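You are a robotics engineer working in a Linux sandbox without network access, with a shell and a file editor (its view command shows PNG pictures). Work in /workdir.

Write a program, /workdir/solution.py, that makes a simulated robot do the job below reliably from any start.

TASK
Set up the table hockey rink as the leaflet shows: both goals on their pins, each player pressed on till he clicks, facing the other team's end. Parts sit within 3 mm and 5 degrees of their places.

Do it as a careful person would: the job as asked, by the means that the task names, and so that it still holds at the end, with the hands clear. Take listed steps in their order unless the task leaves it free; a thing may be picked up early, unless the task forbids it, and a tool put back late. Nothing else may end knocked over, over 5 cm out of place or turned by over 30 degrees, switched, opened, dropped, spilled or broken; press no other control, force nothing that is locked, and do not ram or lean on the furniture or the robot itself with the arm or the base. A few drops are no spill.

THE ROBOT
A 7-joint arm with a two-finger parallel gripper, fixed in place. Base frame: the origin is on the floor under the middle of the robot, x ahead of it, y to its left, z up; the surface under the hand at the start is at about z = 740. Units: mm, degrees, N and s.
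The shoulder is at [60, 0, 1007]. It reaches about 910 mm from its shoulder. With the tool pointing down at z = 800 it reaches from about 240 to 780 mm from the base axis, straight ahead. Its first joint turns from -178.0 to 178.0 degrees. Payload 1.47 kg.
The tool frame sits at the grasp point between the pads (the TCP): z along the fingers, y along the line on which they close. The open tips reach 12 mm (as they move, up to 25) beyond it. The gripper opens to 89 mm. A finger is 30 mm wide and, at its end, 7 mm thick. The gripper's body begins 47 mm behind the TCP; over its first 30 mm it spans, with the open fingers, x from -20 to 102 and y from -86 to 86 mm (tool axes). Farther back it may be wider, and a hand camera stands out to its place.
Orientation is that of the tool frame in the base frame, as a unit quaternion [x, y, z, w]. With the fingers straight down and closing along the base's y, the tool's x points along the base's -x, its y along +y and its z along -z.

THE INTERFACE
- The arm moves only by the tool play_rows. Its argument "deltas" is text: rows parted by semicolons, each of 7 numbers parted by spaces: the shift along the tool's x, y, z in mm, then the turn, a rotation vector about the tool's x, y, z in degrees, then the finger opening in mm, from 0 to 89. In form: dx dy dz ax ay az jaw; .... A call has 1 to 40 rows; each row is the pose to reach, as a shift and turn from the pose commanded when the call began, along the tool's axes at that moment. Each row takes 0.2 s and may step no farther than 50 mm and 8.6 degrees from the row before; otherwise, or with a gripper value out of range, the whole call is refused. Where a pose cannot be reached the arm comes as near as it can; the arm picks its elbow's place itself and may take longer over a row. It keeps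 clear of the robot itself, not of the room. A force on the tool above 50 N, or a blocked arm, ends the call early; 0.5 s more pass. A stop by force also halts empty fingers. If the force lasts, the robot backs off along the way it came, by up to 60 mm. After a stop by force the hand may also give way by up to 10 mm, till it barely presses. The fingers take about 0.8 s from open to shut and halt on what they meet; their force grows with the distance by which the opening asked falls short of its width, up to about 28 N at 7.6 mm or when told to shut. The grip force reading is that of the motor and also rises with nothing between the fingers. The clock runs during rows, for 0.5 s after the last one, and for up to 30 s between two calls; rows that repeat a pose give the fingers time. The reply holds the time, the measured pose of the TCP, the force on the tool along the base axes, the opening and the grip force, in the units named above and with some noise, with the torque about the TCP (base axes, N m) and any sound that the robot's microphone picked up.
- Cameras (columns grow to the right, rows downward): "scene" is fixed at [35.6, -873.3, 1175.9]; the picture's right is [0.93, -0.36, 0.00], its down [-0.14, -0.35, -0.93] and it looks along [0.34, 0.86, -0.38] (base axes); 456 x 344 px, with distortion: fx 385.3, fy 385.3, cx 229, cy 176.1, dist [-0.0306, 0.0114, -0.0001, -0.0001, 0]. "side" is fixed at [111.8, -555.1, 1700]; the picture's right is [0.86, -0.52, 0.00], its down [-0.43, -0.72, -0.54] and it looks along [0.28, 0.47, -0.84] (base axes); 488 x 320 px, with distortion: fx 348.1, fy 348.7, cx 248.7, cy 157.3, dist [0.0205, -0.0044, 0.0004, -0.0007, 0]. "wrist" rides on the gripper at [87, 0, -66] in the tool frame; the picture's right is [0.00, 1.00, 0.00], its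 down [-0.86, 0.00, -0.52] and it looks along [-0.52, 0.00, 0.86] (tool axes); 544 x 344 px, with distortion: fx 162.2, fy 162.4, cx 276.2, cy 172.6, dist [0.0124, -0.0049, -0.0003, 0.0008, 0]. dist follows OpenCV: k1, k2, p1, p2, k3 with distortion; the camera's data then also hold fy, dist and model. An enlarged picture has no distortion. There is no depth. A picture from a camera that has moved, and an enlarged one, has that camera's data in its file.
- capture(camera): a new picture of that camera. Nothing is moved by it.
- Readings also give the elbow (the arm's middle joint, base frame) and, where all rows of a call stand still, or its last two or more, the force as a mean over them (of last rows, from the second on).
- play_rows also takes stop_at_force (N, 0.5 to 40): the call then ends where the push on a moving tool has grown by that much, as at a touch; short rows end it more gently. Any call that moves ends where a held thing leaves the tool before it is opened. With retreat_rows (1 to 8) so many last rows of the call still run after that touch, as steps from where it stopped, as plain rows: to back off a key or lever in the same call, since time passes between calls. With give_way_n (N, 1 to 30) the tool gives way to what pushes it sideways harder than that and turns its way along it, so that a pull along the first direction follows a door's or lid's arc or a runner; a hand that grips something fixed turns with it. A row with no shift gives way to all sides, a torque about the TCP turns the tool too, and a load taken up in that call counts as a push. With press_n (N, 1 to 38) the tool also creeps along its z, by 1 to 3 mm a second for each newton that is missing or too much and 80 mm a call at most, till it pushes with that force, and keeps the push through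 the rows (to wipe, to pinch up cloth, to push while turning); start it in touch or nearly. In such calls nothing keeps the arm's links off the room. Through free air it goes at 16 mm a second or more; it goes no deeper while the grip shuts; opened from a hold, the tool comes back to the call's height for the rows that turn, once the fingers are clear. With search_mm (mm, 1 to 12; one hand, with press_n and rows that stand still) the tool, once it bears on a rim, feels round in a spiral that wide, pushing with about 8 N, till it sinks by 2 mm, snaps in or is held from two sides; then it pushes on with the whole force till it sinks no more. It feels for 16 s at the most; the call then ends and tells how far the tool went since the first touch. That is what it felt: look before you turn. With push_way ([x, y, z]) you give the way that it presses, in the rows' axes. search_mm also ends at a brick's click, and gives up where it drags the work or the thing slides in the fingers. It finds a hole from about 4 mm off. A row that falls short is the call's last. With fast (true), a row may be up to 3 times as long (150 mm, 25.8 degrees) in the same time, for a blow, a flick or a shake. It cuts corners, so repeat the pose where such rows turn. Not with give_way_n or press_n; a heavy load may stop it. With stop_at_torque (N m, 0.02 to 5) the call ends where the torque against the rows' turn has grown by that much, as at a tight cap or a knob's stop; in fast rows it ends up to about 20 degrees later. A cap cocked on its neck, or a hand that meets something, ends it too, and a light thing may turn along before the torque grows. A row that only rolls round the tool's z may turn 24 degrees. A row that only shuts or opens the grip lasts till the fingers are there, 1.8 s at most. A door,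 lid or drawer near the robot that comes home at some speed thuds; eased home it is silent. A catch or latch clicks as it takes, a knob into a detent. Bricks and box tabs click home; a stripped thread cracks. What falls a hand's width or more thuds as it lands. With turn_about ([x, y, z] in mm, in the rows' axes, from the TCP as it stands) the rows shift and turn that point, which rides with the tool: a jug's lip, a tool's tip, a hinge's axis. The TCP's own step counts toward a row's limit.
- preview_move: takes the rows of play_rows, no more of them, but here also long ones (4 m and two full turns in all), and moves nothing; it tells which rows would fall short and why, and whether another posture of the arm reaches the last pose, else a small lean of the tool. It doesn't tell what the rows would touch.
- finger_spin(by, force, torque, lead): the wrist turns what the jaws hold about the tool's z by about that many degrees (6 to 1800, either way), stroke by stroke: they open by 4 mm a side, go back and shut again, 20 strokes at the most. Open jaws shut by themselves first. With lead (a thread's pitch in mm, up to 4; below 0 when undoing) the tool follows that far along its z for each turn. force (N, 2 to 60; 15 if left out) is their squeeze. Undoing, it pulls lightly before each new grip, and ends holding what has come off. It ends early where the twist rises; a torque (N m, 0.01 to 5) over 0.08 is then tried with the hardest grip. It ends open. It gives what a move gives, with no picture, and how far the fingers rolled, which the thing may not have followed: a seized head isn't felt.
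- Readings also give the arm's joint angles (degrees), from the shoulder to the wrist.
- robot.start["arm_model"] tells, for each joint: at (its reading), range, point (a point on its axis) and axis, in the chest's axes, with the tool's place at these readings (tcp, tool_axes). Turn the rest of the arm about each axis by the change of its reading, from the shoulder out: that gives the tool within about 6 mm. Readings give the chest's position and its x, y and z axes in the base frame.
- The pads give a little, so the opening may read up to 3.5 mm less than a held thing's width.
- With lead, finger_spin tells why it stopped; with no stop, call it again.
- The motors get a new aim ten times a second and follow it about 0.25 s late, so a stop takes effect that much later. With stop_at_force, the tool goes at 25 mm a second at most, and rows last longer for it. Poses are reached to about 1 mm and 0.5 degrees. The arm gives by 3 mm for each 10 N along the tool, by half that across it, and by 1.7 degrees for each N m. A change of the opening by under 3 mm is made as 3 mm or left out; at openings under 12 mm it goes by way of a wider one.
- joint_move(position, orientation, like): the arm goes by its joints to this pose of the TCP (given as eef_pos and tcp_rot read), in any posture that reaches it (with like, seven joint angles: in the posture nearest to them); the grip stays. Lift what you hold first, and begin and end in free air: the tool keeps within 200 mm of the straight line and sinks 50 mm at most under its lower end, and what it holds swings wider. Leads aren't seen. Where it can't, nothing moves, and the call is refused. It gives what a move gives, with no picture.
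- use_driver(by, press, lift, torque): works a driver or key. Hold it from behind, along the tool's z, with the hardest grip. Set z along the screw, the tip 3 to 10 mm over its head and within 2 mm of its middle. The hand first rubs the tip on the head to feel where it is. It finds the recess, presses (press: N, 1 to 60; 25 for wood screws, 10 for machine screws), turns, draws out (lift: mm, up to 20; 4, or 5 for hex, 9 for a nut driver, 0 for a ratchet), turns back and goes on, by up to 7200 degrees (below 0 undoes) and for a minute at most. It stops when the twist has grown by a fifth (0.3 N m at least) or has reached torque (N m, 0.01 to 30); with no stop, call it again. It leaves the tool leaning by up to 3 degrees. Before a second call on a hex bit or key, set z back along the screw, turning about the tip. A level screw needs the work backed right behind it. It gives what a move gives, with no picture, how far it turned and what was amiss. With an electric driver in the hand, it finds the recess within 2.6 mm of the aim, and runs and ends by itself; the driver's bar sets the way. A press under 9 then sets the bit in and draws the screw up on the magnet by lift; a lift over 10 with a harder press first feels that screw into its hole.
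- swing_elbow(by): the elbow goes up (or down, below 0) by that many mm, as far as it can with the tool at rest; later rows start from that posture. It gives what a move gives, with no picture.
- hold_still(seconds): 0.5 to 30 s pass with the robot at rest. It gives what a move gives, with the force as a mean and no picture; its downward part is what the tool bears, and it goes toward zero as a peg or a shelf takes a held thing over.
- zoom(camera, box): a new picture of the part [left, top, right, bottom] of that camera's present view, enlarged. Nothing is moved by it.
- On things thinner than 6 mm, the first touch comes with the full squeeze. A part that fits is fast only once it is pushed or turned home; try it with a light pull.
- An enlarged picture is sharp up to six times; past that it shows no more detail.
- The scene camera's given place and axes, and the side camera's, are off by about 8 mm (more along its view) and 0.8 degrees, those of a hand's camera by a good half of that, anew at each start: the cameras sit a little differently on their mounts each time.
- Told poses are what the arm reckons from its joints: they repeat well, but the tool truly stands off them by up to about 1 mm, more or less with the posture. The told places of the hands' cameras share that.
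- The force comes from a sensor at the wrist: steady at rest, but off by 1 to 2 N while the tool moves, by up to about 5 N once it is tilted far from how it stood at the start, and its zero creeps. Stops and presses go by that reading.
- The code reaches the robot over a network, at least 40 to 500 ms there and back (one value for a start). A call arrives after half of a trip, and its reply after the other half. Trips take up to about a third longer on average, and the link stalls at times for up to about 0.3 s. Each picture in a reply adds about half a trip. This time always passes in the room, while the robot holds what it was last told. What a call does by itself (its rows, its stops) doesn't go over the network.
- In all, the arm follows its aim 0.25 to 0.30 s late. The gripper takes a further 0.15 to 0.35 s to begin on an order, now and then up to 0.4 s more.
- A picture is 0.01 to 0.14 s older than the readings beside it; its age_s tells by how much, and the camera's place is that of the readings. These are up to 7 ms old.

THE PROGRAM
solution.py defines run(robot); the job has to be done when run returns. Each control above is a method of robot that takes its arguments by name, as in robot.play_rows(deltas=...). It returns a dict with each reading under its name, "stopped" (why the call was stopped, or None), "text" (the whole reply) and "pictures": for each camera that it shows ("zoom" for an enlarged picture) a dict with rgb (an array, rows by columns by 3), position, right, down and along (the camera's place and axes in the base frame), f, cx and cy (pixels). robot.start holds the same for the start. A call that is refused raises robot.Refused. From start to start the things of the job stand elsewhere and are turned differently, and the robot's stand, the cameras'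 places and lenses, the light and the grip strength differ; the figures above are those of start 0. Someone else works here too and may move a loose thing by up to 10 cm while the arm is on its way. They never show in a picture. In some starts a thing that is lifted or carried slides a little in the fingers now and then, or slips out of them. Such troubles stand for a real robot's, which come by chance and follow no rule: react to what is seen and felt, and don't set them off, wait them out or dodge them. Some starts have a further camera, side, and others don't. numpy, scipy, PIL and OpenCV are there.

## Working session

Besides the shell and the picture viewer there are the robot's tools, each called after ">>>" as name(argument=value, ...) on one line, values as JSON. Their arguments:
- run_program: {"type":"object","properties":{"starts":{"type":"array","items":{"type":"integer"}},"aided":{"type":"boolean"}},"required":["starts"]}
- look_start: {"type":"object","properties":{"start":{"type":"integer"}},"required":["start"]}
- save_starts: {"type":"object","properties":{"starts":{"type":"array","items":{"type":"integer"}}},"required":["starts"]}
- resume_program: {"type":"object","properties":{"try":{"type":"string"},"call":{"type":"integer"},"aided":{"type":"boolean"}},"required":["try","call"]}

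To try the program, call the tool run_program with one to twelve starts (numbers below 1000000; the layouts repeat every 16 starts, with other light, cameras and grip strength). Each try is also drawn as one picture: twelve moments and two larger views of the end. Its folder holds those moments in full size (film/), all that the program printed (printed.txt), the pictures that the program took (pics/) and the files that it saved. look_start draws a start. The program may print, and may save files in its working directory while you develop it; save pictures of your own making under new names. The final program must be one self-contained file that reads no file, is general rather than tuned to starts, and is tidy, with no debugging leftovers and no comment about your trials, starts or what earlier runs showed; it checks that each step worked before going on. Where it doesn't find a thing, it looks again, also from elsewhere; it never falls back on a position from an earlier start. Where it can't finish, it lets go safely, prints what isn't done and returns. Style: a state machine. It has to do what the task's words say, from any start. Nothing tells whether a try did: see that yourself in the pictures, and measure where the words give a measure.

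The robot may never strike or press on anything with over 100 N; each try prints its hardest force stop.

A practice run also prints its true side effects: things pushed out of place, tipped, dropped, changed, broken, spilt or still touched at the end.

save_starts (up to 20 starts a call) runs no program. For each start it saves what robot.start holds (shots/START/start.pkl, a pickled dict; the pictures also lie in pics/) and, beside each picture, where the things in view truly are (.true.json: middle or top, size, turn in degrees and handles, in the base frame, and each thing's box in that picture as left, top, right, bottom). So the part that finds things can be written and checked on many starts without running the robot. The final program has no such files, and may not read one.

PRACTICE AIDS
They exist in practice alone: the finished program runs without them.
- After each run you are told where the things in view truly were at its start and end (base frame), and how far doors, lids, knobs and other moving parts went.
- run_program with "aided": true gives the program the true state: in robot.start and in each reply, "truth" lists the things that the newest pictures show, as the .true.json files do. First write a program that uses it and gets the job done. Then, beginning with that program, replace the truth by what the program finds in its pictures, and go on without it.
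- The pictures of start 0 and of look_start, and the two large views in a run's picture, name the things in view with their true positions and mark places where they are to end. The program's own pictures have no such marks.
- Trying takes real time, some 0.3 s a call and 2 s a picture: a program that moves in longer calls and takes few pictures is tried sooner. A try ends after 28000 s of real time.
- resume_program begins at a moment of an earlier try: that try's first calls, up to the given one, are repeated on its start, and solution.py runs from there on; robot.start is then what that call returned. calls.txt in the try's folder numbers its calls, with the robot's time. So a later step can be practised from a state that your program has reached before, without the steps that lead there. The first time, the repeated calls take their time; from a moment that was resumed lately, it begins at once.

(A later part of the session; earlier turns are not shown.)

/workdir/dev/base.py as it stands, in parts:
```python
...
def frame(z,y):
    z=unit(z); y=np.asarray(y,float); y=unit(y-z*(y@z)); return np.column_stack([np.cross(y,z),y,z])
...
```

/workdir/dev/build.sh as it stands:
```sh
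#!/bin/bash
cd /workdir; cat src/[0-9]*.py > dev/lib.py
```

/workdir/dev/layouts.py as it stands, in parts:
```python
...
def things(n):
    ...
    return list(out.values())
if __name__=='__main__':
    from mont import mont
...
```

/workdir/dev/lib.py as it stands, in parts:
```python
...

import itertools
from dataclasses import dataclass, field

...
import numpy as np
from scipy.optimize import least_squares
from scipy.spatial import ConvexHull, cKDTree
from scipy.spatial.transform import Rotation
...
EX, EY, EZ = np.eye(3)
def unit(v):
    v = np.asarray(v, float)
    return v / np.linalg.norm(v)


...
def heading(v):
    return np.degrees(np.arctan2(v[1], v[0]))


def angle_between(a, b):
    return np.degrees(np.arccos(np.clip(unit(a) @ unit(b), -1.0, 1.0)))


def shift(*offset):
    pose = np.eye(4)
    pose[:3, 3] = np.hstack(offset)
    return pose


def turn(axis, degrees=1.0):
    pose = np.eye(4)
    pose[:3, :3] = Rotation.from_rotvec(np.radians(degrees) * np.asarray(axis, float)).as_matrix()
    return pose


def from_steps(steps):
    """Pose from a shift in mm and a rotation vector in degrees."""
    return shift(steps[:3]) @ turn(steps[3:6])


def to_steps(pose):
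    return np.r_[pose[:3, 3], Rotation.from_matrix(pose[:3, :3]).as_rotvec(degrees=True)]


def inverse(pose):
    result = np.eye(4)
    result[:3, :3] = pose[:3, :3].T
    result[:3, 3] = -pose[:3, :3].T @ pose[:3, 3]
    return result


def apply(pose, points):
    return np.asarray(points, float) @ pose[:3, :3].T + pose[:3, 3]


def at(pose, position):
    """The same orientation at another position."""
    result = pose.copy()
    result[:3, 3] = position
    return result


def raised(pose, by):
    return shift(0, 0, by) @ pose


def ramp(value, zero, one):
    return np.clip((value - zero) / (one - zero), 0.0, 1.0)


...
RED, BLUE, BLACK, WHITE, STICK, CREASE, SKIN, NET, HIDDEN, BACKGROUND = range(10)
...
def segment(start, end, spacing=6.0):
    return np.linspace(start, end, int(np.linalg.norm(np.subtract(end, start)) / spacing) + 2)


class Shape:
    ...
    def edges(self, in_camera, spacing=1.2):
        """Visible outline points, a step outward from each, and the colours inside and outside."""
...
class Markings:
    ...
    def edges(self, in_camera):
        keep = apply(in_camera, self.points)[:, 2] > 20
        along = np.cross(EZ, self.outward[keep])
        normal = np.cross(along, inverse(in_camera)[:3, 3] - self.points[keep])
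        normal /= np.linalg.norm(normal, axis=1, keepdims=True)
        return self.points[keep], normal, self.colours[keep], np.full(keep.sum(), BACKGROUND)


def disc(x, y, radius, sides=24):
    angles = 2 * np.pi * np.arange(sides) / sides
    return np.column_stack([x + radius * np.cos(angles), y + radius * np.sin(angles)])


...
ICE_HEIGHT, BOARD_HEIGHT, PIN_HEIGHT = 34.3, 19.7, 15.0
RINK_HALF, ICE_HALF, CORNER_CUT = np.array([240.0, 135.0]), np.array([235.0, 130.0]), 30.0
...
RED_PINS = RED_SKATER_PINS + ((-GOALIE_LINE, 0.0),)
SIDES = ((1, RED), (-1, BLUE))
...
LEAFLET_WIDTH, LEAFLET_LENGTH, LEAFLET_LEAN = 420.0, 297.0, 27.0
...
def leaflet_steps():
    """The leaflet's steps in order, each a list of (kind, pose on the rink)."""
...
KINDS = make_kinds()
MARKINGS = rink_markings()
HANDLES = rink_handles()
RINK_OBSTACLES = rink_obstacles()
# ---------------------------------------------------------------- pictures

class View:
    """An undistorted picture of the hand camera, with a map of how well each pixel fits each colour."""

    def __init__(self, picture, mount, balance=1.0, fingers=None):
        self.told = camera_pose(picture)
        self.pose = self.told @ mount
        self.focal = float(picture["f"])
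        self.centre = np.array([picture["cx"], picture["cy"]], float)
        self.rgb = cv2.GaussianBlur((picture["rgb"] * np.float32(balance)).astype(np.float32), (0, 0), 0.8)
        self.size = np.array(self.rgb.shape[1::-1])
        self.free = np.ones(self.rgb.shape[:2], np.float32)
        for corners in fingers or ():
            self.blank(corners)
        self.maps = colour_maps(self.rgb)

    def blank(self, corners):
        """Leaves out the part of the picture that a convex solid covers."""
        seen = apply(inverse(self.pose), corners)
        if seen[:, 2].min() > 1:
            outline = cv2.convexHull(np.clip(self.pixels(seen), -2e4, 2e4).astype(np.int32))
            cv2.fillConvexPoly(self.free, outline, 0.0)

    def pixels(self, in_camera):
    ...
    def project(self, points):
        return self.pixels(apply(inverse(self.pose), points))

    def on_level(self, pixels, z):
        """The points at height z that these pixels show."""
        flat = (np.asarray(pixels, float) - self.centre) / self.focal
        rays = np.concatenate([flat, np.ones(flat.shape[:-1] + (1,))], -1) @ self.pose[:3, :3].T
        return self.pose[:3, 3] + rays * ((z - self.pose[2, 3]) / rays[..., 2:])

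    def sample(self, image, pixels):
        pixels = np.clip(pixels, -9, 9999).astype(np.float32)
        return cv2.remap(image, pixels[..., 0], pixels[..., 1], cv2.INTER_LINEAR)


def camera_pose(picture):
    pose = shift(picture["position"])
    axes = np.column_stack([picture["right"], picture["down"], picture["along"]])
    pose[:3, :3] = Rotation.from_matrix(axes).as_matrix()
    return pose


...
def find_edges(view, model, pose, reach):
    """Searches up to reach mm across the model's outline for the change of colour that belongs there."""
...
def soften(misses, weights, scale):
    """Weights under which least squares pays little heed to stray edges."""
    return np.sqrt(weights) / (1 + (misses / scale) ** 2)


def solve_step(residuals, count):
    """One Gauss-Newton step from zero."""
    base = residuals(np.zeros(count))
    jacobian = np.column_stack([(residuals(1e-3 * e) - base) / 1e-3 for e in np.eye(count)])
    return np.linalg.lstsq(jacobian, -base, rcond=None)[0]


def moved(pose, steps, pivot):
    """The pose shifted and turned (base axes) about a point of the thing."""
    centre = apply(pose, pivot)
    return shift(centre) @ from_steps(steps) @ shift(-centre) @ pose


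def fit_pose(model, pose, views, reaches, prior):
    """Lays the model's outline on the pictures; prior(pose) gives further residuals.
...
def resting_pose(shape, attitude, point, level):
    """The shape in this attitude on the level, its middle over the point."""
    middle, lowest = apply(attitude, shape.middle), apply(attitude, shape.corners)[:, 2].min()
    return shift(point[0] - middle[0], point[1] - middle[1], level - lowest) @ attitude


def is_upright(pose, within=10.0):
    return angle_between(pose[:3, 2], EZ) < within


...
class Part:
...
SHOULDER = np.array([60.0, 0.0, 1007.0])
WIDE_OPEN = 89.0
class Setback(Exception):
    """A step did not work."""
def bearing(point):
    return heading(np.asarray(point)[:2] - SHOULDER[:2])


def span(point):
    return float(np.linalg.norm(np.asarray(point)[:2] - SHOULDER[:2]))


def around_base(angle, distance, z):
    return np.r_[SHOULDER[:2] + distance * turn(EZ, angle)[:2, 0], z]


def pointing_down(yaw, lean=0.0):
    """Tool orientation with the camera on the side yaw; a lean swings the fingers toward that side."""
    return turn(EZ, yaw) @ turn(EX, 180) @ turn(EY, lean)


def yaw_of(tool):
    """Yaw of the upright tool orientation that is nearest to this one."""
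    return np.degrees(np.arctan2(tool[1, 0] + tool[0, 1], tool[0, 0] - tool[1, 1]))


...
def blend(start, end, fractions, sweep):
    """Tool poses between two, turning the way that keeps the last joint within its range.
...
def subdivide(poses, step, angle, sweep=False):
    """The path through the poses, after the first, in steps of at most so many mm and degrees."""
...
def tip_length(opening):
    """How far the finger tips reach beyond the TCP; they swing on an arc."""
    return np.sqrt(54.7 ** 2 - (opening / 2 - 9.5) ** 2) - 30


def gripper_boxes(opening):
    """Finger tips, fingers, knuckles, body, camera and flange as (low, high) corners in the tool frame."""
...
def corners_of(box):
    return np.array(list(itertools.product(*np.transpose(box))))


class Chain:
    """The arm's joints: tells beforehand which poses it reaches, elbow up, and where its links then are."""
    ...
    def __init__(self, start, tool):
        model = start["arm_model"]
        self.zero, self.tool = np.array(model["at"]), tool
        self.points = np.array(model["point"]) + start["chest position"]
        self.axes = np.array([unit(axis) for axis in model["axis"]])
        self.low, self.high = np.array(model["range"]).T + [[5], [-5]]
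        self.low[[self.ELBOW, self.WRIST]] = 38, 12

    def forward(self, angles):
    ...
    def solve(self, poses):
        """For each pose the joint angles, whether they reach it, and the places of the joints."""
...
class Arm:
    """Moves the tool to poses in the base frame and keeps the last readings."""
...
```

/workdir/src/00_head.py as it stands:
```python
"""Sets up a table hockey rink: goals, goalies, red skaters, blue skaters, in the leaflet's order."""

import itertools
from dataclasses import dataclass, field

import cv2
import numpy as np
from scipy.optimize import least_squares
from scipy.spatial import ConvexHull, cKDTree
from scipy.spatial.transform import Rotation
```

```bash
cd /workdir; python3 - <<'EOF'
p='/workdir/src/40_arm.py'; s=open(p).read()
s=s.replace('''np.array(model["range"]).T + [[5], [-5]]
        self.low[[self.ELBOW, self.WRIST]] = 38, 12''','''np.array(model["range"]).T + [[5], [-5]]
        self.low[[1, self.ELBOW, self.WRIST]] = -45, 38, 6
        self.high[self.ELBOW] += 2''')
open(p,'w').write(s)
p='/workdir/src/30_view.py'; s=open(p).read()
s=s.replace('''    def __init__(self, picture, mount, balance=1.0, fingers=None):''','''    def __init__(self, picture, mount, balance=1.0):''')
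s=s.replace('''        for corners in fingers or ():
            self.blank(corners)
''','')
s=s.replace('''    def blank(self, corners):
        """Leaves out the part of the picture that a convex solid covers."""
        seen = apply(inverse(self.pose), corners)
        if seen[:, 2].min() > 1:
            outline = cv2.convexHull(np.clip(self.pixels(seen), -2e4, 2e4).astype(np.int32))
            cv2.fillConvexPoly(self.free, outline, 0.0)
''','''    def cover(self, corners, margin=0.0):
        """Mask of the pixels that a convex solid, grown by the margin, covers."""
        seen = apply(inverse(self.pose), corners)
        front, back = seen[seen[:, 2] > 5], seen[seen[:, 2] <= 5]
        mask = np.zeros(self.free.shape, np.uint8)
        if len(front):
            a, b = np.repeat(front, len(back), 0), np.tile(back, (len(front), 1))
            cut = a + (b - a) * (a[:, 2:] - 5) / (a[:, 2:] - b[:, 2:])
            outline = cv2.convexHull(np.clip(self.pixels(np.r_[front, cut]), -3e4, 3e4).round().astype(np.int32))
            cv2.fillConvexPoly(mask, outline, 1)
            cv2.polylines(mask, [outline], True, 1, int(min(2 * margin * self.focal / front[:, 2].mean(), 99)) + 1)
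        return mask > 0

    def blank(self, corners, margin=0.0):
        self.free[self.cover(corners, margin)] = 0

    def fork(self):
        """The same view, to blank other things in."""
        other = copy.copy(self)
        other.free = self.free.copy()
        return other

    def steepness(self, point):
        return 90 - angle_between(self.pose[:3, 3] - point, EZ)
''')
open(p,'w').write(s)
p='/workdir/src/00_head.py'; s=open(p).read()
s=s.replace('import itertools\nfrom dataclasses import dataclass, field','import copy\nimport itertools\nfrom dataclasses import dataclass').replace('from scipy.optimize import least_squares\n','')
open(p,'w').write(s)
EOF
cat > src/45_eye.py <<'EOF'
# ---------------------------------------------------------------- the hand camera

class Eye:
    """Takes pictures with the hand camera and learns how that camera really sits on its mount."""

    def __init__(self, robot, arm):
        self.robot, self.arm = robot, arm
        picture = robot.start["pictures"]["wrist"]
        self.told = inverse(arm.pose) @ camera_pose(picture)
        self.focal, self.centre = picture["f"], np.array([picture["cx"], picture["cy"]])
        self.size = np.array(picture["rgb"].shape[1::-1], float)
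        self.mount, self.balance = np.eye(4), np.ones(3)

    @property
    def in_tool(self):
        return self.told @ self.mount

    def look(self, point=None, extent=None):
        """The whole view, or so many mm around a point; what the gripper hides is blanked."""
        corner, size = np.zeros(2), self.size
        if point is not None:
            seen = apply(inverse(self.arm.pose @ self.in_tool), point)
            depth = max(seen[2], 10.0)
            size = self.size * np.clip(self.focal * extent * np.linalg.norm(seen) / depth ** 2 / self.size[1], 1 / 6, 1)
            corner = np.clip(self.centre + self.focal * seen[:2] / depth - size / 2, 0, self.size - size)
        reply = self.robot.zoom(camera="wrist", box=np.r_[corner, corner + size].round(2).tolist())
        view = View(reply["pictures"]["zoom"], self.mount, self.balance)
        boxes = gripper_boxes(np.clip(self.arm.width, 0, WIDE_OPEN))
        for box, side in itertools.product(boxes[:3], (1, -1)):
            finger = corners_of(box)
            finger[:, 1] = side * np.maximum(finger[:, 1], self.arm.width / 2)
            view.blank(apply(self.arm.pose, finger))
        for box in boxes[3:5]:
            view.blank(apply(self.arm.pose, corners_of(box)))
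        return view

    def calibrate(self, views, rink, reaches):
        """Fits the camera's mount and the rink's pose together to views of the markings; returns that pose."""
        for reach in reaches:
            found = [edges for edges in (find_edges(view, MARKINGS, rink, reach) for view in views) if edges]
            if not found:
                break
            weights = np.concatenate([edges.weights for edges in found])

            def changed(steps):
                return self.mount @ from_steps(steps[:6]), moved(rink, np.r_[steps[6:9], 0, 0, steps[9]], np.zeros(3))

            def misses(mount, pose):
                return np.concatenate([edges.misses(inverse(edges.view.told @ mount) @ pose) for edges in found])

            def residuals(steps):
                mount, pose = changed(steps)
                return np.r_[soft * misses(mount, pose), to_steps(mount) * (0.3, 0.3, 0.3, 2, 2, 2), 0.02 * steps]

            for scale in (1.0, 0.6, 0.4):
                soft = soften(misses(self.mount, rink), weights, scale * max(reach, 1.5))
                self.mount, rink = changed(solve_step(residuals, 10))
            for view in views:
                view.pose = view.told @ self.mount
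        return rink

    def balance_on(self, views, rink):
        """Takes the colour cast from the ice, which is neutral."""
        spots = apply(rink, np.stack(np.meshgrid(np.arange(-130, 131, 13), np.arange(-110, 111, 11), 0), -1)[:, :, 0])
        colours = np.vstack([view.sample(view.rgb, view.project(spots)).reshape(-1, 3) for view in views])
        colours = colours[(colours.min(1) > 70) & (colours.max(1) < 240)]
        if len(colours) > 50:
            self.balance = self.balance / np.clip(np.median(colours / colours.mean(1, keepdims=True), 0), 0.85, 1.15)


# ---------------------------------------------------------------- finding the rink and the leaflet

def flat_prior(pose, firmness):
    """Keeps a fit level and at the height of this pose, and holds it there with the given firmness."""
    return lambda other: to_steps(inverse(pose) @ other) * (firmness, firmness, 30, 100, 100, 3 * firmness)


def team_ends(view, rink):
    """Above zero if the handles and the discs have the colours that this pose of the rink asks for."""
    spots = [(team, corners.mean(0) + (np.sign(corners[0, 0]) * 12, 0, 3)) for team, corners in HANDLES]
    spots += [(team, (side * x, side * y, 0)) for side, team in SIDES for x, y in RED_PINS]
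    redness = cv2.GaussianBlur((view.maps[RED] - view.maps[BLUE]) * view.free, (0, 0), 2)
    values = view.sample(redness, view.project(apply(rink, [[point for _, point in spots]])))[0]
    return float(values @ [1 if team == RED else -1 for team, _ in spots])


def search_rink(view, level):
    """The pose of the rink that fits the picture best, and its support."""
    cell, half = 6.0, 56
    grid = np.stack(np.meshgrid(np.arange(-450, 1250, cell), np.arange(-1100, 1100, cell), level), -1)[:, :, 0]
    pixels = view.project(grid)
    free = view.sample(view.free, pixels)
    merit = np.dstack([(2 * view.sample(view.maps[WHITE], pixels) - 1) * free,
                       view.sample(view.maps[CREASE], pixels) * free])
    local = np.abs(np.stack(np.meshgrid(*[cell * np.arange(-half, half + 1)] * 2), -1))
    crease = np.linalg.norm(local - (177.5, 0), axis=2) < 37
    inside, near = (np.all(local < RINK_HALF + extra, axis=2) for extra in (0, 40))
    template = np.dstack([1.0 * (inside & ~crease) - 1.0 * (near & ~inside), 12.0 * crease]).astype(np.float32)
    guesses = []
    for yaw in range(0, 180, 3):
        turned = cv2.warpAffine(template, cv2.getRotationMatrix2D((half, half), -yaw, 1), template.shape[:2])
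        _, score, _, (column, row) = cv2.minMaxLoc(cv2.matchTemplate(merit, turned, cv2.TM_CCORR))
        guesses.append((score, shift(grid[row + half, column + half]) @ turn(EZ, yaw)))
    fits = [fit_pose(MARKINGS, guess @ turn(EZ, flip), [view], (20, 14, 9, 5, 3), flat_prior(guess @ turn(EZ, flip), 0))
            for _, guess in sorted(guesses, key=lambda guess: -guess[0])[:4] for flip in (0, 180)]
    rink, support = max(fits, key=lambda fit: fit[1])
    return (rink if team_ends(view, rink) > 0 else rink @ turn(EZ, 180)), support


def leaflet_pose(behind, offset, distance, yaw):
    """Frame at the middle of the leaflet's lower edge, x along that edge and y up the sheet."""
    return behind @ shift(offset, distance, -ICE_HEIGHT) @ turn(EZ, yaw) @ turn(EX, 90 - LEAFLET_LEAN)


def search_leaflet(view, behind):
    """The leaflet's pose and how clearly its outline stands out; behind is the rink's frame with y away."""
    half = LEAFLET_WIDTH / 2

    def outline(inset):
        return np.vstack([np.linspace((-half + 10, inset, 0), (half - 10, inset, 0), 30)]
                         + [np.linspace((x, 10, 0), (x, 170, 0), 15) for x in (inset - half, half - inset)])

    r, g, b = np.moveaxis(view.rgb, -1, 0)
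    paleness = cv2.dilate(b / (r + 15) * ramp(g, 30, 90), np.ones((2, 2)))
    slides = np.arange(-300, 301, 4.0)
    best = (0.0, None)
    for distance, yaw in itertools.product(range(150, 331, 4), range(-16, 17, 2)):
        pose = leaflet_pose(behind, 0, distance, yaw)
        inner, outer = (view.project(apply(pose, outline(inset) + slides[:, None, None] * EX)) for inset in (5, -6))
        rise = (view.sample(paleness, inner) - view.sample(paleness, outer)) * view.sample(view.free, outer)
        scores = np.clip(rise / 0.15, -0.5, 1).mean(1)
        if scores.max() > best[0]:
            best = (float(scores.max()), pose @ shift(slides[scores.argmax()], 0, 0))
    return best[1], best[0]
EOF
cat > src/50_world.py <<'EOF'
# ---------------------------------------------------------------- what is known of the table

@dataclass(eq=False)
class Place:
    """Where a part belongs, in the rink's frame."""
    kind: Kind
    pose: np.ndarray
    step: int
    done: bool = False
    tries: int = 0

    def __str__(self):
        return f"{self.kind.name} at ({self.pose[0, 3]:.0f}, {self.pose[1, 3]:.0f}) on the rink"


@dataclass(eq=False)
class Load:
    """A part in the fingers, with its pose in the tool frame."""
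    kind: Kind
    pose: np.ndarray


def sheet(pose, width):
    return apply(pose, np.vstack([segment((-width / 2, y, 0), (width / 2, y, 0), 20)
                                  for y in np.linspace(0, LEAFLET_LENGTH, 16)]))


def distance_to_boxes(points, boxes):
    gaps = np.maximum(np.maximum(boxes[:, 0] - points[:, None], points[:, None] - boxes[:, 1]), 0)
    return np.sqrt((gaps ** 2).sum(2).min(initial=1e4))


class World:
    COLUMN = np.vstack([np.c_[disc(*SHOULDER[:2], 75, 16), np.full(16, z)] for z in range(740, 1100, 30)])
    LINK_RADIUS = 55.0

    def __init__(self, chain):
        self.chain = chain
        self.rink = self.leaflet = None
        self.loose, self.unclear = [], []
        self.places = [Place(kind, pose, number) for number, step in enumerate(leaflet_steps()) for kind, pose in step]

    @property
    def ice(self):
        return self.rink[2, 3]

    @property
    def table(self):
        return self.ice - ICE_HEIGHT

    @property
    def behind(self):
        """The rink's frame, turned so that y points away from the robot."""
        return self.rink @ turn(EZ, 0 if apply(inverse(self.rink), SHOULDER)[1] < 0 else 180)

    @property
    def seated(self):
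        return [Part(place.kind, self.rink @ place.pose) for place in self.places if place.done]

    def level(self, points):
        """Height of the surface under the points."""
        on_ice = np.all(np.abs(apply(inverse(self.rink), points)[..., :2]) < RINK_HALF, axis=-1)
        return np.where(on_ice, self.ice, self.table)

    def obstacles(self, without=None):
        leaflet = (sheet(leaflet_pose(self.behind, 0, 165, 0), 800) if self.leaflet is None
                   else sheet(self.leaflet, LEAFLET_WIDTH + 20))
        parts = [apply(part.pose, part.kind.filling) for part in self.loose + self.seated if part is not without]
        return np.vstack([apply(self.rink, RINK_OBSTACLES), leaflet, *parts])

    def clearance(self, poses, opening, without=None, load=None):
        """How far the arm and its load stay from everything at each tool pose; below zero if it is out of reach."""
        _, reached, joints = self.chain.solve(poses)
        cloud, boxes = self.obstacles(without), gripper_boxes(opening)
        links = np.linspace(joints[:, Chain.WRIST], joints[:, Chain.ELBOW], 5)
        gaps = np.minimum(cKDTree(cloud).query(links)[0], links[..., 2] - self.ice - BOARD_HEIGHT).min(0) - self.LINK_RADIUS
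        gaps[~reached] = -1
        cloud, corners = np.r_[cloud, self.COLUMN], np.vstack([corners_of(box) for box in boxes[1:]])
        for index in np.flatnonzero(gaps > 0):
            near, outer = apply(inverse(poses[index]), cloud), apply(poses[index], corners)
            near = near[(np.abs(near[:, :2]).max(1) < 145) & (near[:, 2] < 110)]
            gaps[index] = min(gaps[index], distance_to_boxes(near, boxes), (outer[:, 2] - self.level(outer)).min())
            if load:
                gaps[index] = min(gaps[index], distance_to_boxes(apply(inverse(load.pose), near), load.kind.shape.box[None]))
        return gaps

    def blank_parts(self, view, without=None, margin=2.0):
        for part in self.loose + self.seated:
            if part is not without:
                view.blank(apply(part.pose, part.kind.shape.corners), margin)
        return view

    def blank_around(self, view, point, without=None):
        """A copy of the view without the things that could be taken for a part at this point, or hide it."""
        view = self.blank_parts(view.fork(), without)
        if self.level(point) == self.table:
            view.blank(apply(self.rink, corners_of([(*-RINK_HALF, -ICE_HEIGHT), (*RINK_HALF, BOARD_HEIGHT)])))
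            for _, corners in HANDLES:
                view.blank(apply(self.rink, corners), 1.0)
        return view

    def blobs(self, view):
        """Red and blue patches that nothing known accounts for, as (colour, point, mask), largest first."""
        view = self.blank_parts(view.fork(), margin=6.0)
        for _, corners in HANDLES:
            view.blank(apply(self.rink, corners), 4.0)
        for colour, outline in MARKINGS.patches:
            if colour in (RED, BLUE):
                view.blank(apply(self.rink, np.c_[outline, np.zeros(len(outline))]), 3.0)
        if self.leaflet is not None:
            view.blank(apply(self.leaflet, corners_of([(-LEAFLET_WIDTH / 2, 0, 0), (LEAFLET_WIDTH / 2, LEAFLET_LENGTH, 0)])))
        found = []
        for colour in (RED, BLUE):
            strong = (view.maps[colour] * view.free > 0.5).astype(np.uint8)
            count, labels = cv2.connectedComponents(cv2.dilate(strong, np.ones((5, 5))))
            for label in range(1, count):
                pixels = np.argwhere((labels == label) & (strong > 0))[:, ::-1]
                point = view.on_level(pixels.mean(0), self.ice + 14)
                point = view.on_level(pixels.mean(0), self.level(point) + 14)
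                depth = apply(inverse(view.pose), point)[2]
                area = len(pixels) * depth ** 3 / view.focal ** 2 / np.linalg.norm(point - view.pose[:3, 3])
                if 50 < area < 3000 and 110 < span(point) < 1000 and view.steepness(point) > 25:
                    found.append((area, colour, point, labels == label))
        return [blob[1:] for blob in sorted(found, key=lambda blob: -blob[0])]
EOF
cat > src/60_plan.py <<'EOF'
# ---------------------------------------------------------------- planning

SEAT, RIGHT, SHIFT = "seat", "stand up", "bring nearer"
TIP_GAP, APPROACH, LIFT, LEAST_GAP = 2.5, 55.0, 40.0, 1.0


@dataclass(eq=False)
class Grasp:
    """A way to take a part: to seat it, to stand it up on the ice, or only to lay it on the ice."""
    purpose: str
    tool: np.ndarray
    opening: float
    load: Load
    cost: float

    @property
    def approach(self):
        return self.tool @ shift(0, 0, -APPROACH)

    @property
    def way(self):
        return [self.tool @ shift(0, 0, -back) for back in (0, 15, 32, APPROACH)] + [raised(self.tool, LIFT)]


def crowding(gap):
    return max(0.0, 8.0 - gap) ** 2 / 12


def top_grasps(part):
    opening = WIDE_OPEN if part.kind.is_goal else 42.0
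    for side in (0, 180):
        tool = part.pose @ shift(part.kind.crown) @ pointing_down(side)
        tool = at(pointing_down(yaw_of(tool)), tool[:3, 3])
        yield Grasp(SEAT, tool, opening, Load(part.kind, inverse(tool) @ part.pose), side / 180)


def leaning_grasp(part, level, purpose, yaw, lean, skew, cost, waist=None):
    """The grasp with the camera toward yaw; the closing fingers will turn the part by the skew."""
    waist = apply(part.pose, part.kind.waist) if waist is None else waist
    tool, tip = pointing_down(yaw + skew, lean), tip_length(20)
    sine, cosine = np.sin(np.radians(lean)), np.cos(np.radians(lean))
    tool = at(tool, waist - apply(tool, (-8 * sine, 0, tip - 10)))
    tool[2, 3] = max(tool[2, 3] - 4, level + TIP_GAP + tip * cosine + 15 * abs(sine))
    seen = apply(inverse(tool) @ part.pose, part.kind.filling)
    between = seen[(np.abs(seen[:, 0]) < 19) & (seen[:, 2] < tip + 3), 1]
    tool = tool @ shift(0, (between.min() + between.max()) / 2, 0)
    opening = min(4 * np.ceil((np.ptp(between) + 12) / 4), WIDE_OPEN)
    pose = inverse(tool) @ shift(waist) @ turn(EZ, skew) @ shift(-waist) @ part.pose
    seen = apply(pose, part.kind.filling)
    between = seen[(np.abs(seen[:, 0]) < 15) & (seen[:, 2] < tip), 1]
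    load = Load(part.kind, shift(0, -(between.min() + between.max()) / 2, 0) @ pose)
    return Grasp(purpose, tool, opening, load, cost + abs(skew) / 8)


def direct_grasps(part, level):
    """Grasps that bring the part a step on: onto its pins if it stands, else onto its feet."""
    if is_upright(part.pose):
        return list(top_grasps(part))
    up = part.pose[:3, 2]
    yaws = [heading(up)] if abs(up[2]) < 0.7 else [heading(part.pose[:3, 0]) + side for side in (0, 180)]
    return [leaning_grasp(part, level, RIGHT, yaw, lean, skew, cost) for yaw in yaws
            for lean, cost in ((-20, 0), (-28, 0.5), (-10, 0.7)) for skew in (0, -14, 14)]


def shifting_grasps(part, level):
    """Grasps from all sides, for parts that are far, near or hemmed in."""
    lengthwise = part.pose[:3, 1 if is_upright(part.pose) or abs(part.pose[2, 2]) > 0.7 else 2]
    inward = -turn(EZ, bearing(part.middle))[:3, 0]
    grasps = []
    for quarter, lean, skew in itertools.product(range(4), range(-60, 61, 15), (0, -15, 15, -30, 30)):
        cost = 8 + abs(lean) / 20
        yaw = heading(lengthwise) + 90 * quarter
        if quarter % 2 == 0:
            grasps.append(leaning_grasp(part, level, SHIFT, yaw, lean, skew, cost))
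            if part.kind.is_goal:
                nearer = apply(part.pose, part.kind.waist) + 18 * np.sign(lengthwise @ inward) * lengthwise
                grasps.append(leaning_grasp(part, level, SHIFT, yaw, lean, skew, cost + 1, nearer))
        elif abs(skew) < 20:
            grasps.append(leaning_grasp(part, level, SHIFT, yaw, lean, skew / 2, cost + 3 * (not part.kind.is_goal), part.middle))
    return grasps


def usable(world, part, grasps):
    """The grasps that are in reach and clear of other things, best first."""
    good = []
    for opening in {grasp.opening for grasp in grasps}:
        group = [grasp for grasp in grasps if grasp.opening == opening]
        gaps = world.clearance([pose for grasp in group for pose in grasp.way], opening, part)
        good += [(grasp.cost + crowding(gap), grasp) for grasp, gap in zip(group, gaps.reshape(len(group), -1).min(1))
                 if gap > LEAST_GAP]
    return [grasp for _, grasp in sorted(good, key=lambda entry: entry[0])]


def free_spots(world, without, count=14):
    """Points on the ice with much room around them, spread over the rink."""
    grid = np.stack(np.meshgrid(np.arange(-200, 201, 8.0), np.arange(-100, 101, 8.0), 0), -1).reshape(-1, 3)
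    spots, cloud = apply(world.rink, grid), world.obstacles(without)
    tall = cloud[cloud[:, 2] > world.ice + BOARD_HEIGHT + 5]
    room = np.minimum(cKDTree(cloud[:, :2]).query(spots[:, :2])[0], cKDTree(tall[:, :2]).query(spots[:, :2])[0] - 15)
    room = np.minimum(room, cKDTree(MARKINGS.points[MARKINGS.colours == BLACK]).query(grid)[0] + 16)
    chosen = []
    while len(chosen) < count and room.max() > 28:
        chosen.append(spots[room.argmax()])
        room[np.linalg.norm(spots - chosen[-1], axis=1) < 40] = 0
    return chosen


def resting_attitude(load, tool, purpose):
    """How the load is to be set down: as it hangs from the tool, or turned toward upright."""
    attitude = at(tool @ load.pose, 0)
    if purpose == SHIFT:
        return attitude
    up = attitude[:3, 2]
    if up[2] < -0.7:
        return turn(tool[:3, 1], 90) @ attitude
    return turn(unit(np.cross(up, EZ) + 1e-9), angle_between(up, EZ)) @ attitude


def staging_pose(world, load, attitude, opening, without=None):
    """Where on the ice to set the load down so that the next grasp is easy; None if there is no room."""
    poses = [resting_pose(load.kind.shape, turn(EZ, yaw) @ attitude, spot, world.ice)
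             for spot in free_spots(world, without) for yaw in range(0, 360, 20)]
    tools = [pose @ inverse(load.pose) for pose in poses]
    ways = [way for tool in tools for way in (tool, raised(tool, 35), tool @ shift(0, 0, -45))]
    gaps = world.clearance(ways, opening, without, load).reshape(-1, 3).min(1) if poses else []
    angles = world.chain.solve(tools)[0] if poses else []
    options = [(crowding(gap - 4) + max(0, abs(q[6]) - 135) / 15 + max(0, 60 - q[3]) / 10 + max(0, 35 - q[5]) / 10
                + span(pose[:3, 3]) / 600, pose) for pose, gap, q in zip(poses, gaps, angles) if gap > 3]
    best = (np.inf, None)
    for cost, pose in sorted(options, key=lambda option: option[0])[:25]:
        if cost < best[0]:
            following = usable(world, without, direct_grasps(Part(load.kind, pose), world.ice)[::3 - 2 * is_upright(pose)])
            best = min(best, (cost + following[0].cost if following else np.inf, pose), key=lambda option: option[0])
    return best[1]


def seating_works(world, grasp, place, part):
    tool = world.rink @ place.pose @ inverse(grasp.load.pose)
    return world.clearance([raised(tool, up) for up in (0, 25, 50, 80)], grasp.opening, part).min() > LEAST_GAP


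def plan_grasp(world, part, place):
    """The best grasp of the part that can also be carried through; None if there is none."""
    level = float(world.level(part.middle))
    for family in (direct_grasps, shifting_grasps):
        for grasp in usable(world, part, family(part, level))[:6]:
            if grasp.purpose == SEAT:
                if seating_works(world, grasp, place, part):
                    return grasp
            elif staging_pose(world, grasp.load, resting_attitude(grasp.load, grasp.tool, grasp.purpose),
                              grasp.opening, part) is not None:
                return grasp
    return None


def route(world, start, end, opening, load=None):
    """Poses that lead from start to end over everything on the table, as low as is safe."""
    gaps = world.clearance([start, end], opening, load=load)
    need = min(15.0, gaps[gaps > 0].min(initial=15.0) - 0.5)

    def lifted(pose, z):
        options = [at(pose, around_base(bearing(pose[:3, 3]), span(pose[:3, 3]) - back, max(z, pose[2, 3])))
                   for back in (0, 30, -30, 70, -70, 120)]
        return options[int(np.argmax(world.chain.solve(options)[1]))]

    best = (0.0, None)
    for height in (0, 110, 145, 180, 230, 290):
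        first, last = (lifted(pose, world.table + height) for pose in (start, end))
        middle = blend(first, last, [0.5], True)[0]
        upright = [at(pointing_down(yaw_of(pose)), around_base(bearing(pose[:3, 3]), np.clip(span(pose[:3, 3]), 330, 500), pose[2, 3]))
                   for pose in (first, middle, last)]
        for between in ([], upright[1:2], upright[::2]):
            way = [first, *between, last, end]
            path = subdivide([start, *way], 20, 10, True)
            gap = world.clearance([pose for pose in path if np.linalg.norm(pose - start) > 8] + [end], opening, load=load).min()
            if gap >= need:
                return way
            best = max(best, (gap, way), key=lambda option: option[0])
    if best[1] is None:
        raise Setback("there is no free way")
    return best[1]


def viewpoint(world, camera, point, height, twists=(0, 90, -90), backs=range(-200, 400, 25)):
    """A tool pose that shows the point above the fingers, from as steeply as the arm can."""
    options = []
    for twist, back in itertools.product(twists, backs):
        position = around_base(bearing(point), max(span(point) - back, 1), world.table + height)
        yaw = bearing(point) + twist
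        ahead = np.degrees(np.arctan2((point - position) @ turn(EZ, yaw)[:3, 0], height))
        tool = pointing_down(yaw, np.clip(ahead + 18, -10, 60))
        options.append((abs(back) + abs(twist), at(tool, position - apply(tool, camera[:3, 3]))))
    tools = [tool for _, tool in sorted(options, key=lambda option: option[0])]
    angles = world.chain.solve(tools)[0]
    easy = (world.clearance(tools, WIDE_OPEN) > 30) & (angles[:, 3] > 50) & (angles[:, 1] > -35) & (angles[:, 5] > 20)
    return tools[int(np.argmax(easy))] if easy.any() else None
EOF
dev/build.sh; cat > dev/tplan.py <<'EOF'
import sys,time,pickle
from lib import *
from layouts import things
np.set_printoptions(precision=0,suppress=True)
class R: pass
r=R(); r.start=pickle.load(open('../shots/0/start.pkl','rb')); arm=Arm(r); eye=Eye(r,arm)
def make(n,rng):
    w=World(arm.chain); T=things(n)
    t=[t for t in T if 'rink' in t['name']][0]; w.rink=shift(*t['centre'][:2],774.4)@turn(EZ,t['yaw'])
    w.leaflet=leaflet_pose(w.behind,0,600,0)
    for t in T:
        if 'leaflet' in t['name']:
            c=apply(inverse(w.behind),t['centre']); w.leaflet=leaflet_pose(w.behind,c[0],c[1]-96,(t['yaw']-heading(w.behind[:3,0])+90)%180-90)
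        name=t['name'].replace('hockey ','')
        if name in KINDS:
            k=KINDS[name]
            A=turn(EZ,t['yaw']) if k.is_goal else turn(EZ,t['yaw'])@turn(EX,90*rng.choice([-1,1]))
            w.loose.append(Part(k,resting_pose(k.shape,A,t['centre'],w.table)))
    return w
if __name__=='__main__':
  rng=np.random.default_rng(int(sys.argv[1]))
  for n in map(int,sys.argv[2:]):
    w=make(n,rng); pose=at(pointing_down(0),(400,0,1000)); t0=time.time(); out=[]
    for place in w.places:
        part=[p for p in w.loose if p.kind is place.kind][0]; s=f'{place.kind.name[0]+place.kind.name.split()[-1][0]}{span(part.middle):.0f}:'
        for k in range(4):
          try:
            g=plan_grasp(w,part,place)
            if g is None: s+='NOPLAN'; w.loose.remove(part); break
            s+=f'{g.purpose[:2]}{g.cost:.1f}/{w.clearance(g.way,g.opening,part).min():.0f} '
            route(w,pose,g.approach,g.opening); w.loose.remove(part)
            if g.purpose==SEAT:
                pose=raised(w.rink@place.pose@inverse(g.load.pose),70); route(w,raised(g.tool,LIFT),pose,30,g.load); break
            P=staging_pose(w,g.load,resting_attitude(g.load,g.tool,g.purpose),g.opening); pose=raised(P@inverse(g.load.pose),35)
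            route(w,raised(g.tool,LIFT),pose,30,g.load); pose=P@inverse(g.load.pose)@shift(0,0,-45)
            part=Part(part.kind,P); w.loose.append(part)
          except Setback as e:
            s+='NOWAY'; 
            if part in w.loose: w.loose.remove(part)
            break
        place.done=True; out.append(s)
    print(n,f'{time.time()-t0:.0f}s',' | '.join(out),flush=True)
EOF
cd dev; export OMP_NUM_THREADS=1 OPENBLAS_NUM_THREADS=1; python3 tplan.py 0 0 1 2 3 4 5 6 7 > /tmp/a.txt 2>&1 & cd /workdir/dev; OMP_NUM_THREADS=1 OPENBLAS_NUM_THREADS=1 python3 tplan.py 0 8 9 10 11 12 13 14 15 > /tmp/b.txt 2>&1; wait; cat /tmp/a.txt /tmp/b.txt
```

```text
0 14s gg604:se0.0/40  | gg337:se0.0/47  | rg229:st0.7/4 se0.0/28  | bg229:st0.7/8 se0.0/33  | rs234:st0.7/4 se0.0/39  | rs515:st0.0/19 se0.0/30  | rs606:st0.0/19 se0.0/32  | bs450:st0.0/15 se0.0/28  | bs477:st0.0/19 se0.0/23  | bs605:st0.0/19 se0.0/26 
1 14s gg743:br8.8/33 se0.0/27  | gg706:se0.0/25  | rg653:st0.0/19 se0.0/30  | bg545:st0.0/19 se0.0/30  | rs331:st2.5/21 se0.0/39  | rs409:st0.0/19 se0.0/14  | rs376:st0.0/19 se0.0/24  | bs550:st0.0/19 se0.0/28  | bs301:st2.5/10 se0.0/12  | bs530:st0.0/19 se0.0/24 
2 15s gg861:br13.9/27 se0.0/29  | gg703:se0.0/47  | rg427:st0.0/19 se0.0/27  | bg572:st0.0/7 se0.0/26  | rs718:br8.8/20 st0.0/10 se0.0/41  | rs772:st0.0/18 se0.0/35  | rs517:st0.0/6 se0.0/40  | bs291:st0.0/15 se0.0/30  | bs260:st0.7/5 se0.0/28  | bs639:st0.0/19 se0.0/20 
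3 16s gg539:se0.0/47  | gg738:br8.8/32 se0.0/32  | rg614:st0.0/19 se0.0/28  | bg182:st2.2/9 se0.0/26  | rs582:st0.0/19 se0.0/21  | rs258:st0.0/8 se0.0/32  | rs542:st0.0/19 se0.0/34  | bs582:st0.0/19 se0.0/26  | bs450:st0.0/19 se0.0/18  | bs424:st0.0/19 se0.0/28 
4 17s gg507:se0.0/30  | gg744:br8.8/33 se0.0/19  | rg335:st0.7/10 se0.0/25  | bg560:st0.0/19 se0.0/29  | rs266:st1.8/16 se0.0/23  | rs383:st0.0/19 se0.0/22  | rs501:st0.0/19 se0.0/15  | bs395:st0.0/19 se0.0/19  | bs623:st0.0/17 se0.0/28  | bs496:st0.0/19 se0.0/28 
5 17s gg732:br8.8/33 se0.0/24  | gg526:se0.0/19  | rg475:st0.0/19 se0.0/26  | bg457:st0.0/15 se0.0/19  | rs657:st0.0/19 se0.0/21  | rs613:st0.7/20 se0.0/38  | rs611:st0.0/19 se0.0/31  | bs380:st0.0/19 se0.0/29  | bs425:st0.0/8 se0.0/14  | bs362:st2.2/19 se0.0/21 
6 18s gg817:br9.5/30 se0.0/25  | gg697:se0.0/22  | rg510:br14.2/10 NOWAY | bg347:br11.0/19 st0.0/8 se0.0/19  | rs587:st0.0/19 se0.0/25  | rs687:st0.0/19 se0.0/14  | rs603:st0.7/4 se0.0/21  | bs406:st0.0/19 se0.0/28  | bs562:st0.0/19 se0.0/14  | bs494:st0.0/19 se0.0/22 
7 17s gg572:se1.0/32  | gg658:se0.0/47  | rg374:st0.0/19 se0.0/34  | bg688:st1.8/3 se0.0/31  | rs649:st0.0/19 se0.0/30  | rs574:st0.0/19 se0.0/14  | rs445:st0.0/19 se0.0/30  | bs550:st0.0/19 se0.0/27  | bs544:st0.0/19 se0.0/25  | bs638:br8.0/16 st0.0/6 se0.0/20 
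8 16s gg736:br8.8/33 se0.0/21  | gg799:br9.5/9 se0.0/18  | rg705:NOPLAN | bg483:st0.0/19 se0.0/26  | rs308:st0.0/19 se0.0/33  | rs669:st0.0/19 se0.0/33  | rs596:st0.0/19 se0.0/23  | bs726:br8.8/20 st0.0/18 se0.0/25  | bs534:st0.0/19 se0.0/26  | bs585:st0.0/19 se0.0/20 
9 13s gg854:br11.0/3 se0.0/15  | gg673:se0.0/45  | rg312:st0.7/20 se0.0/31  | bg756:st0.0/16 se0.0/35  | rs422:st0.7/5 se0.0/40  | rs468:st0.0/19 se0.0/27  | rs479:st0.0/19 se0.0/27  | bs419:st1.8/19 se0.0/23  | bs298:st1.8/16 se0.0/27  | bs561:st0.0/17 se0.0/22 
10 16s gg712:se0.0/47  | gg795:br9.5/30 se0.0/18  | rg603:st0.7/20 se0.0/26  | bg543:st0.0/19 se0.0/34  | rs540:st0.7/4 se0.0/37  | rs834:st2.2/19 se0.0/30  | rs518:st0.0/19 se0.0/32  | bs710:br8.8/20 st0.0/15 se0.0/14  | bs355:st0.0/14 se0.0/16  | bs630:st0.0/19 se0.0/19 
11 16s gg754:br10.2/6 se0.0/20  | gg693:se0.0/33  | rg607:st0.0/19 se0.0/26  | bg323:st0.7/4 se0.0/36  | rs678:st2.5/21 se0.0/40  | rs405:st0.0/19 se0.0/32  | rs349:st0.7/7 se0.0/21  | bs607:st0.0/19 se0.0/14  | bs442:st0.0/19 se0.0/32  | bs663:st1.8/19 se0.0/19 
12 18s gg612:se0.0/47  | gg526:se0.0/33  | rg580:st0.0/19 se0.0/26  | bg420:st0.0/19 se0.0/27  | rs532:st0.0/10 se0.0/32  | rs479:st0.0/19 se0.0/29  | rs470:st0.0/7 se0.0/26  | bs274:br8.0/20 st0.0/19 se0.0/18  | bs431:st0.0/19 se0.0/18  | bs578:st0.0/19 se0.0/20 
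13 15s gg569:se0.0/47  | gg601:se0.0/16  | rg354:st0.0/19 se0.0/28  | bg713:st0.0/19 se0.0/26  | rs561:st0.0/19 se0.0/24  | rs432:st0.0/19 se0.0/24  | rs534:st0.0/19 se0.0/30  | bs509:st1.8/7 se0.0/30  | bs554:st0.0/19 se0.0/25  | bs782:st0.0/8 se0.0/23 
14 13s gg653:se0.0/47  | gg760:br8.8/33 se0.0/22  | rg361:st1.8/14 se0.0/28  | bg636:st0.0/17 se0.0/28  | rs371:st0.0/19 se0.0/21  | rs705:st0.0/16 se0.0/14  | rs647:st0.7/20 se0.0/24  | bs385:st0.7/4 se0.0/31  | bs557:st0.0/19 se0.0/14  | bs499:st0.0/19 se0.0/23 
15 17s gg441:se0.0/47  | gg431:se0.0/34  | rg547:st0.0/19 se0.0/29  | bg585:st0.0/13 se0.0/31  | rs508:st0.0/14 se0.0/21  | rs694:st0.0/19 se0.0/31  | rs654:st0.7/20 se0.0/29  | bs255:br11.0/7 st0.0/7 se0.0/28  | bs500:st0.0/5 se0.0/14  | bs540:st0.0/19 se0.0/28 
```

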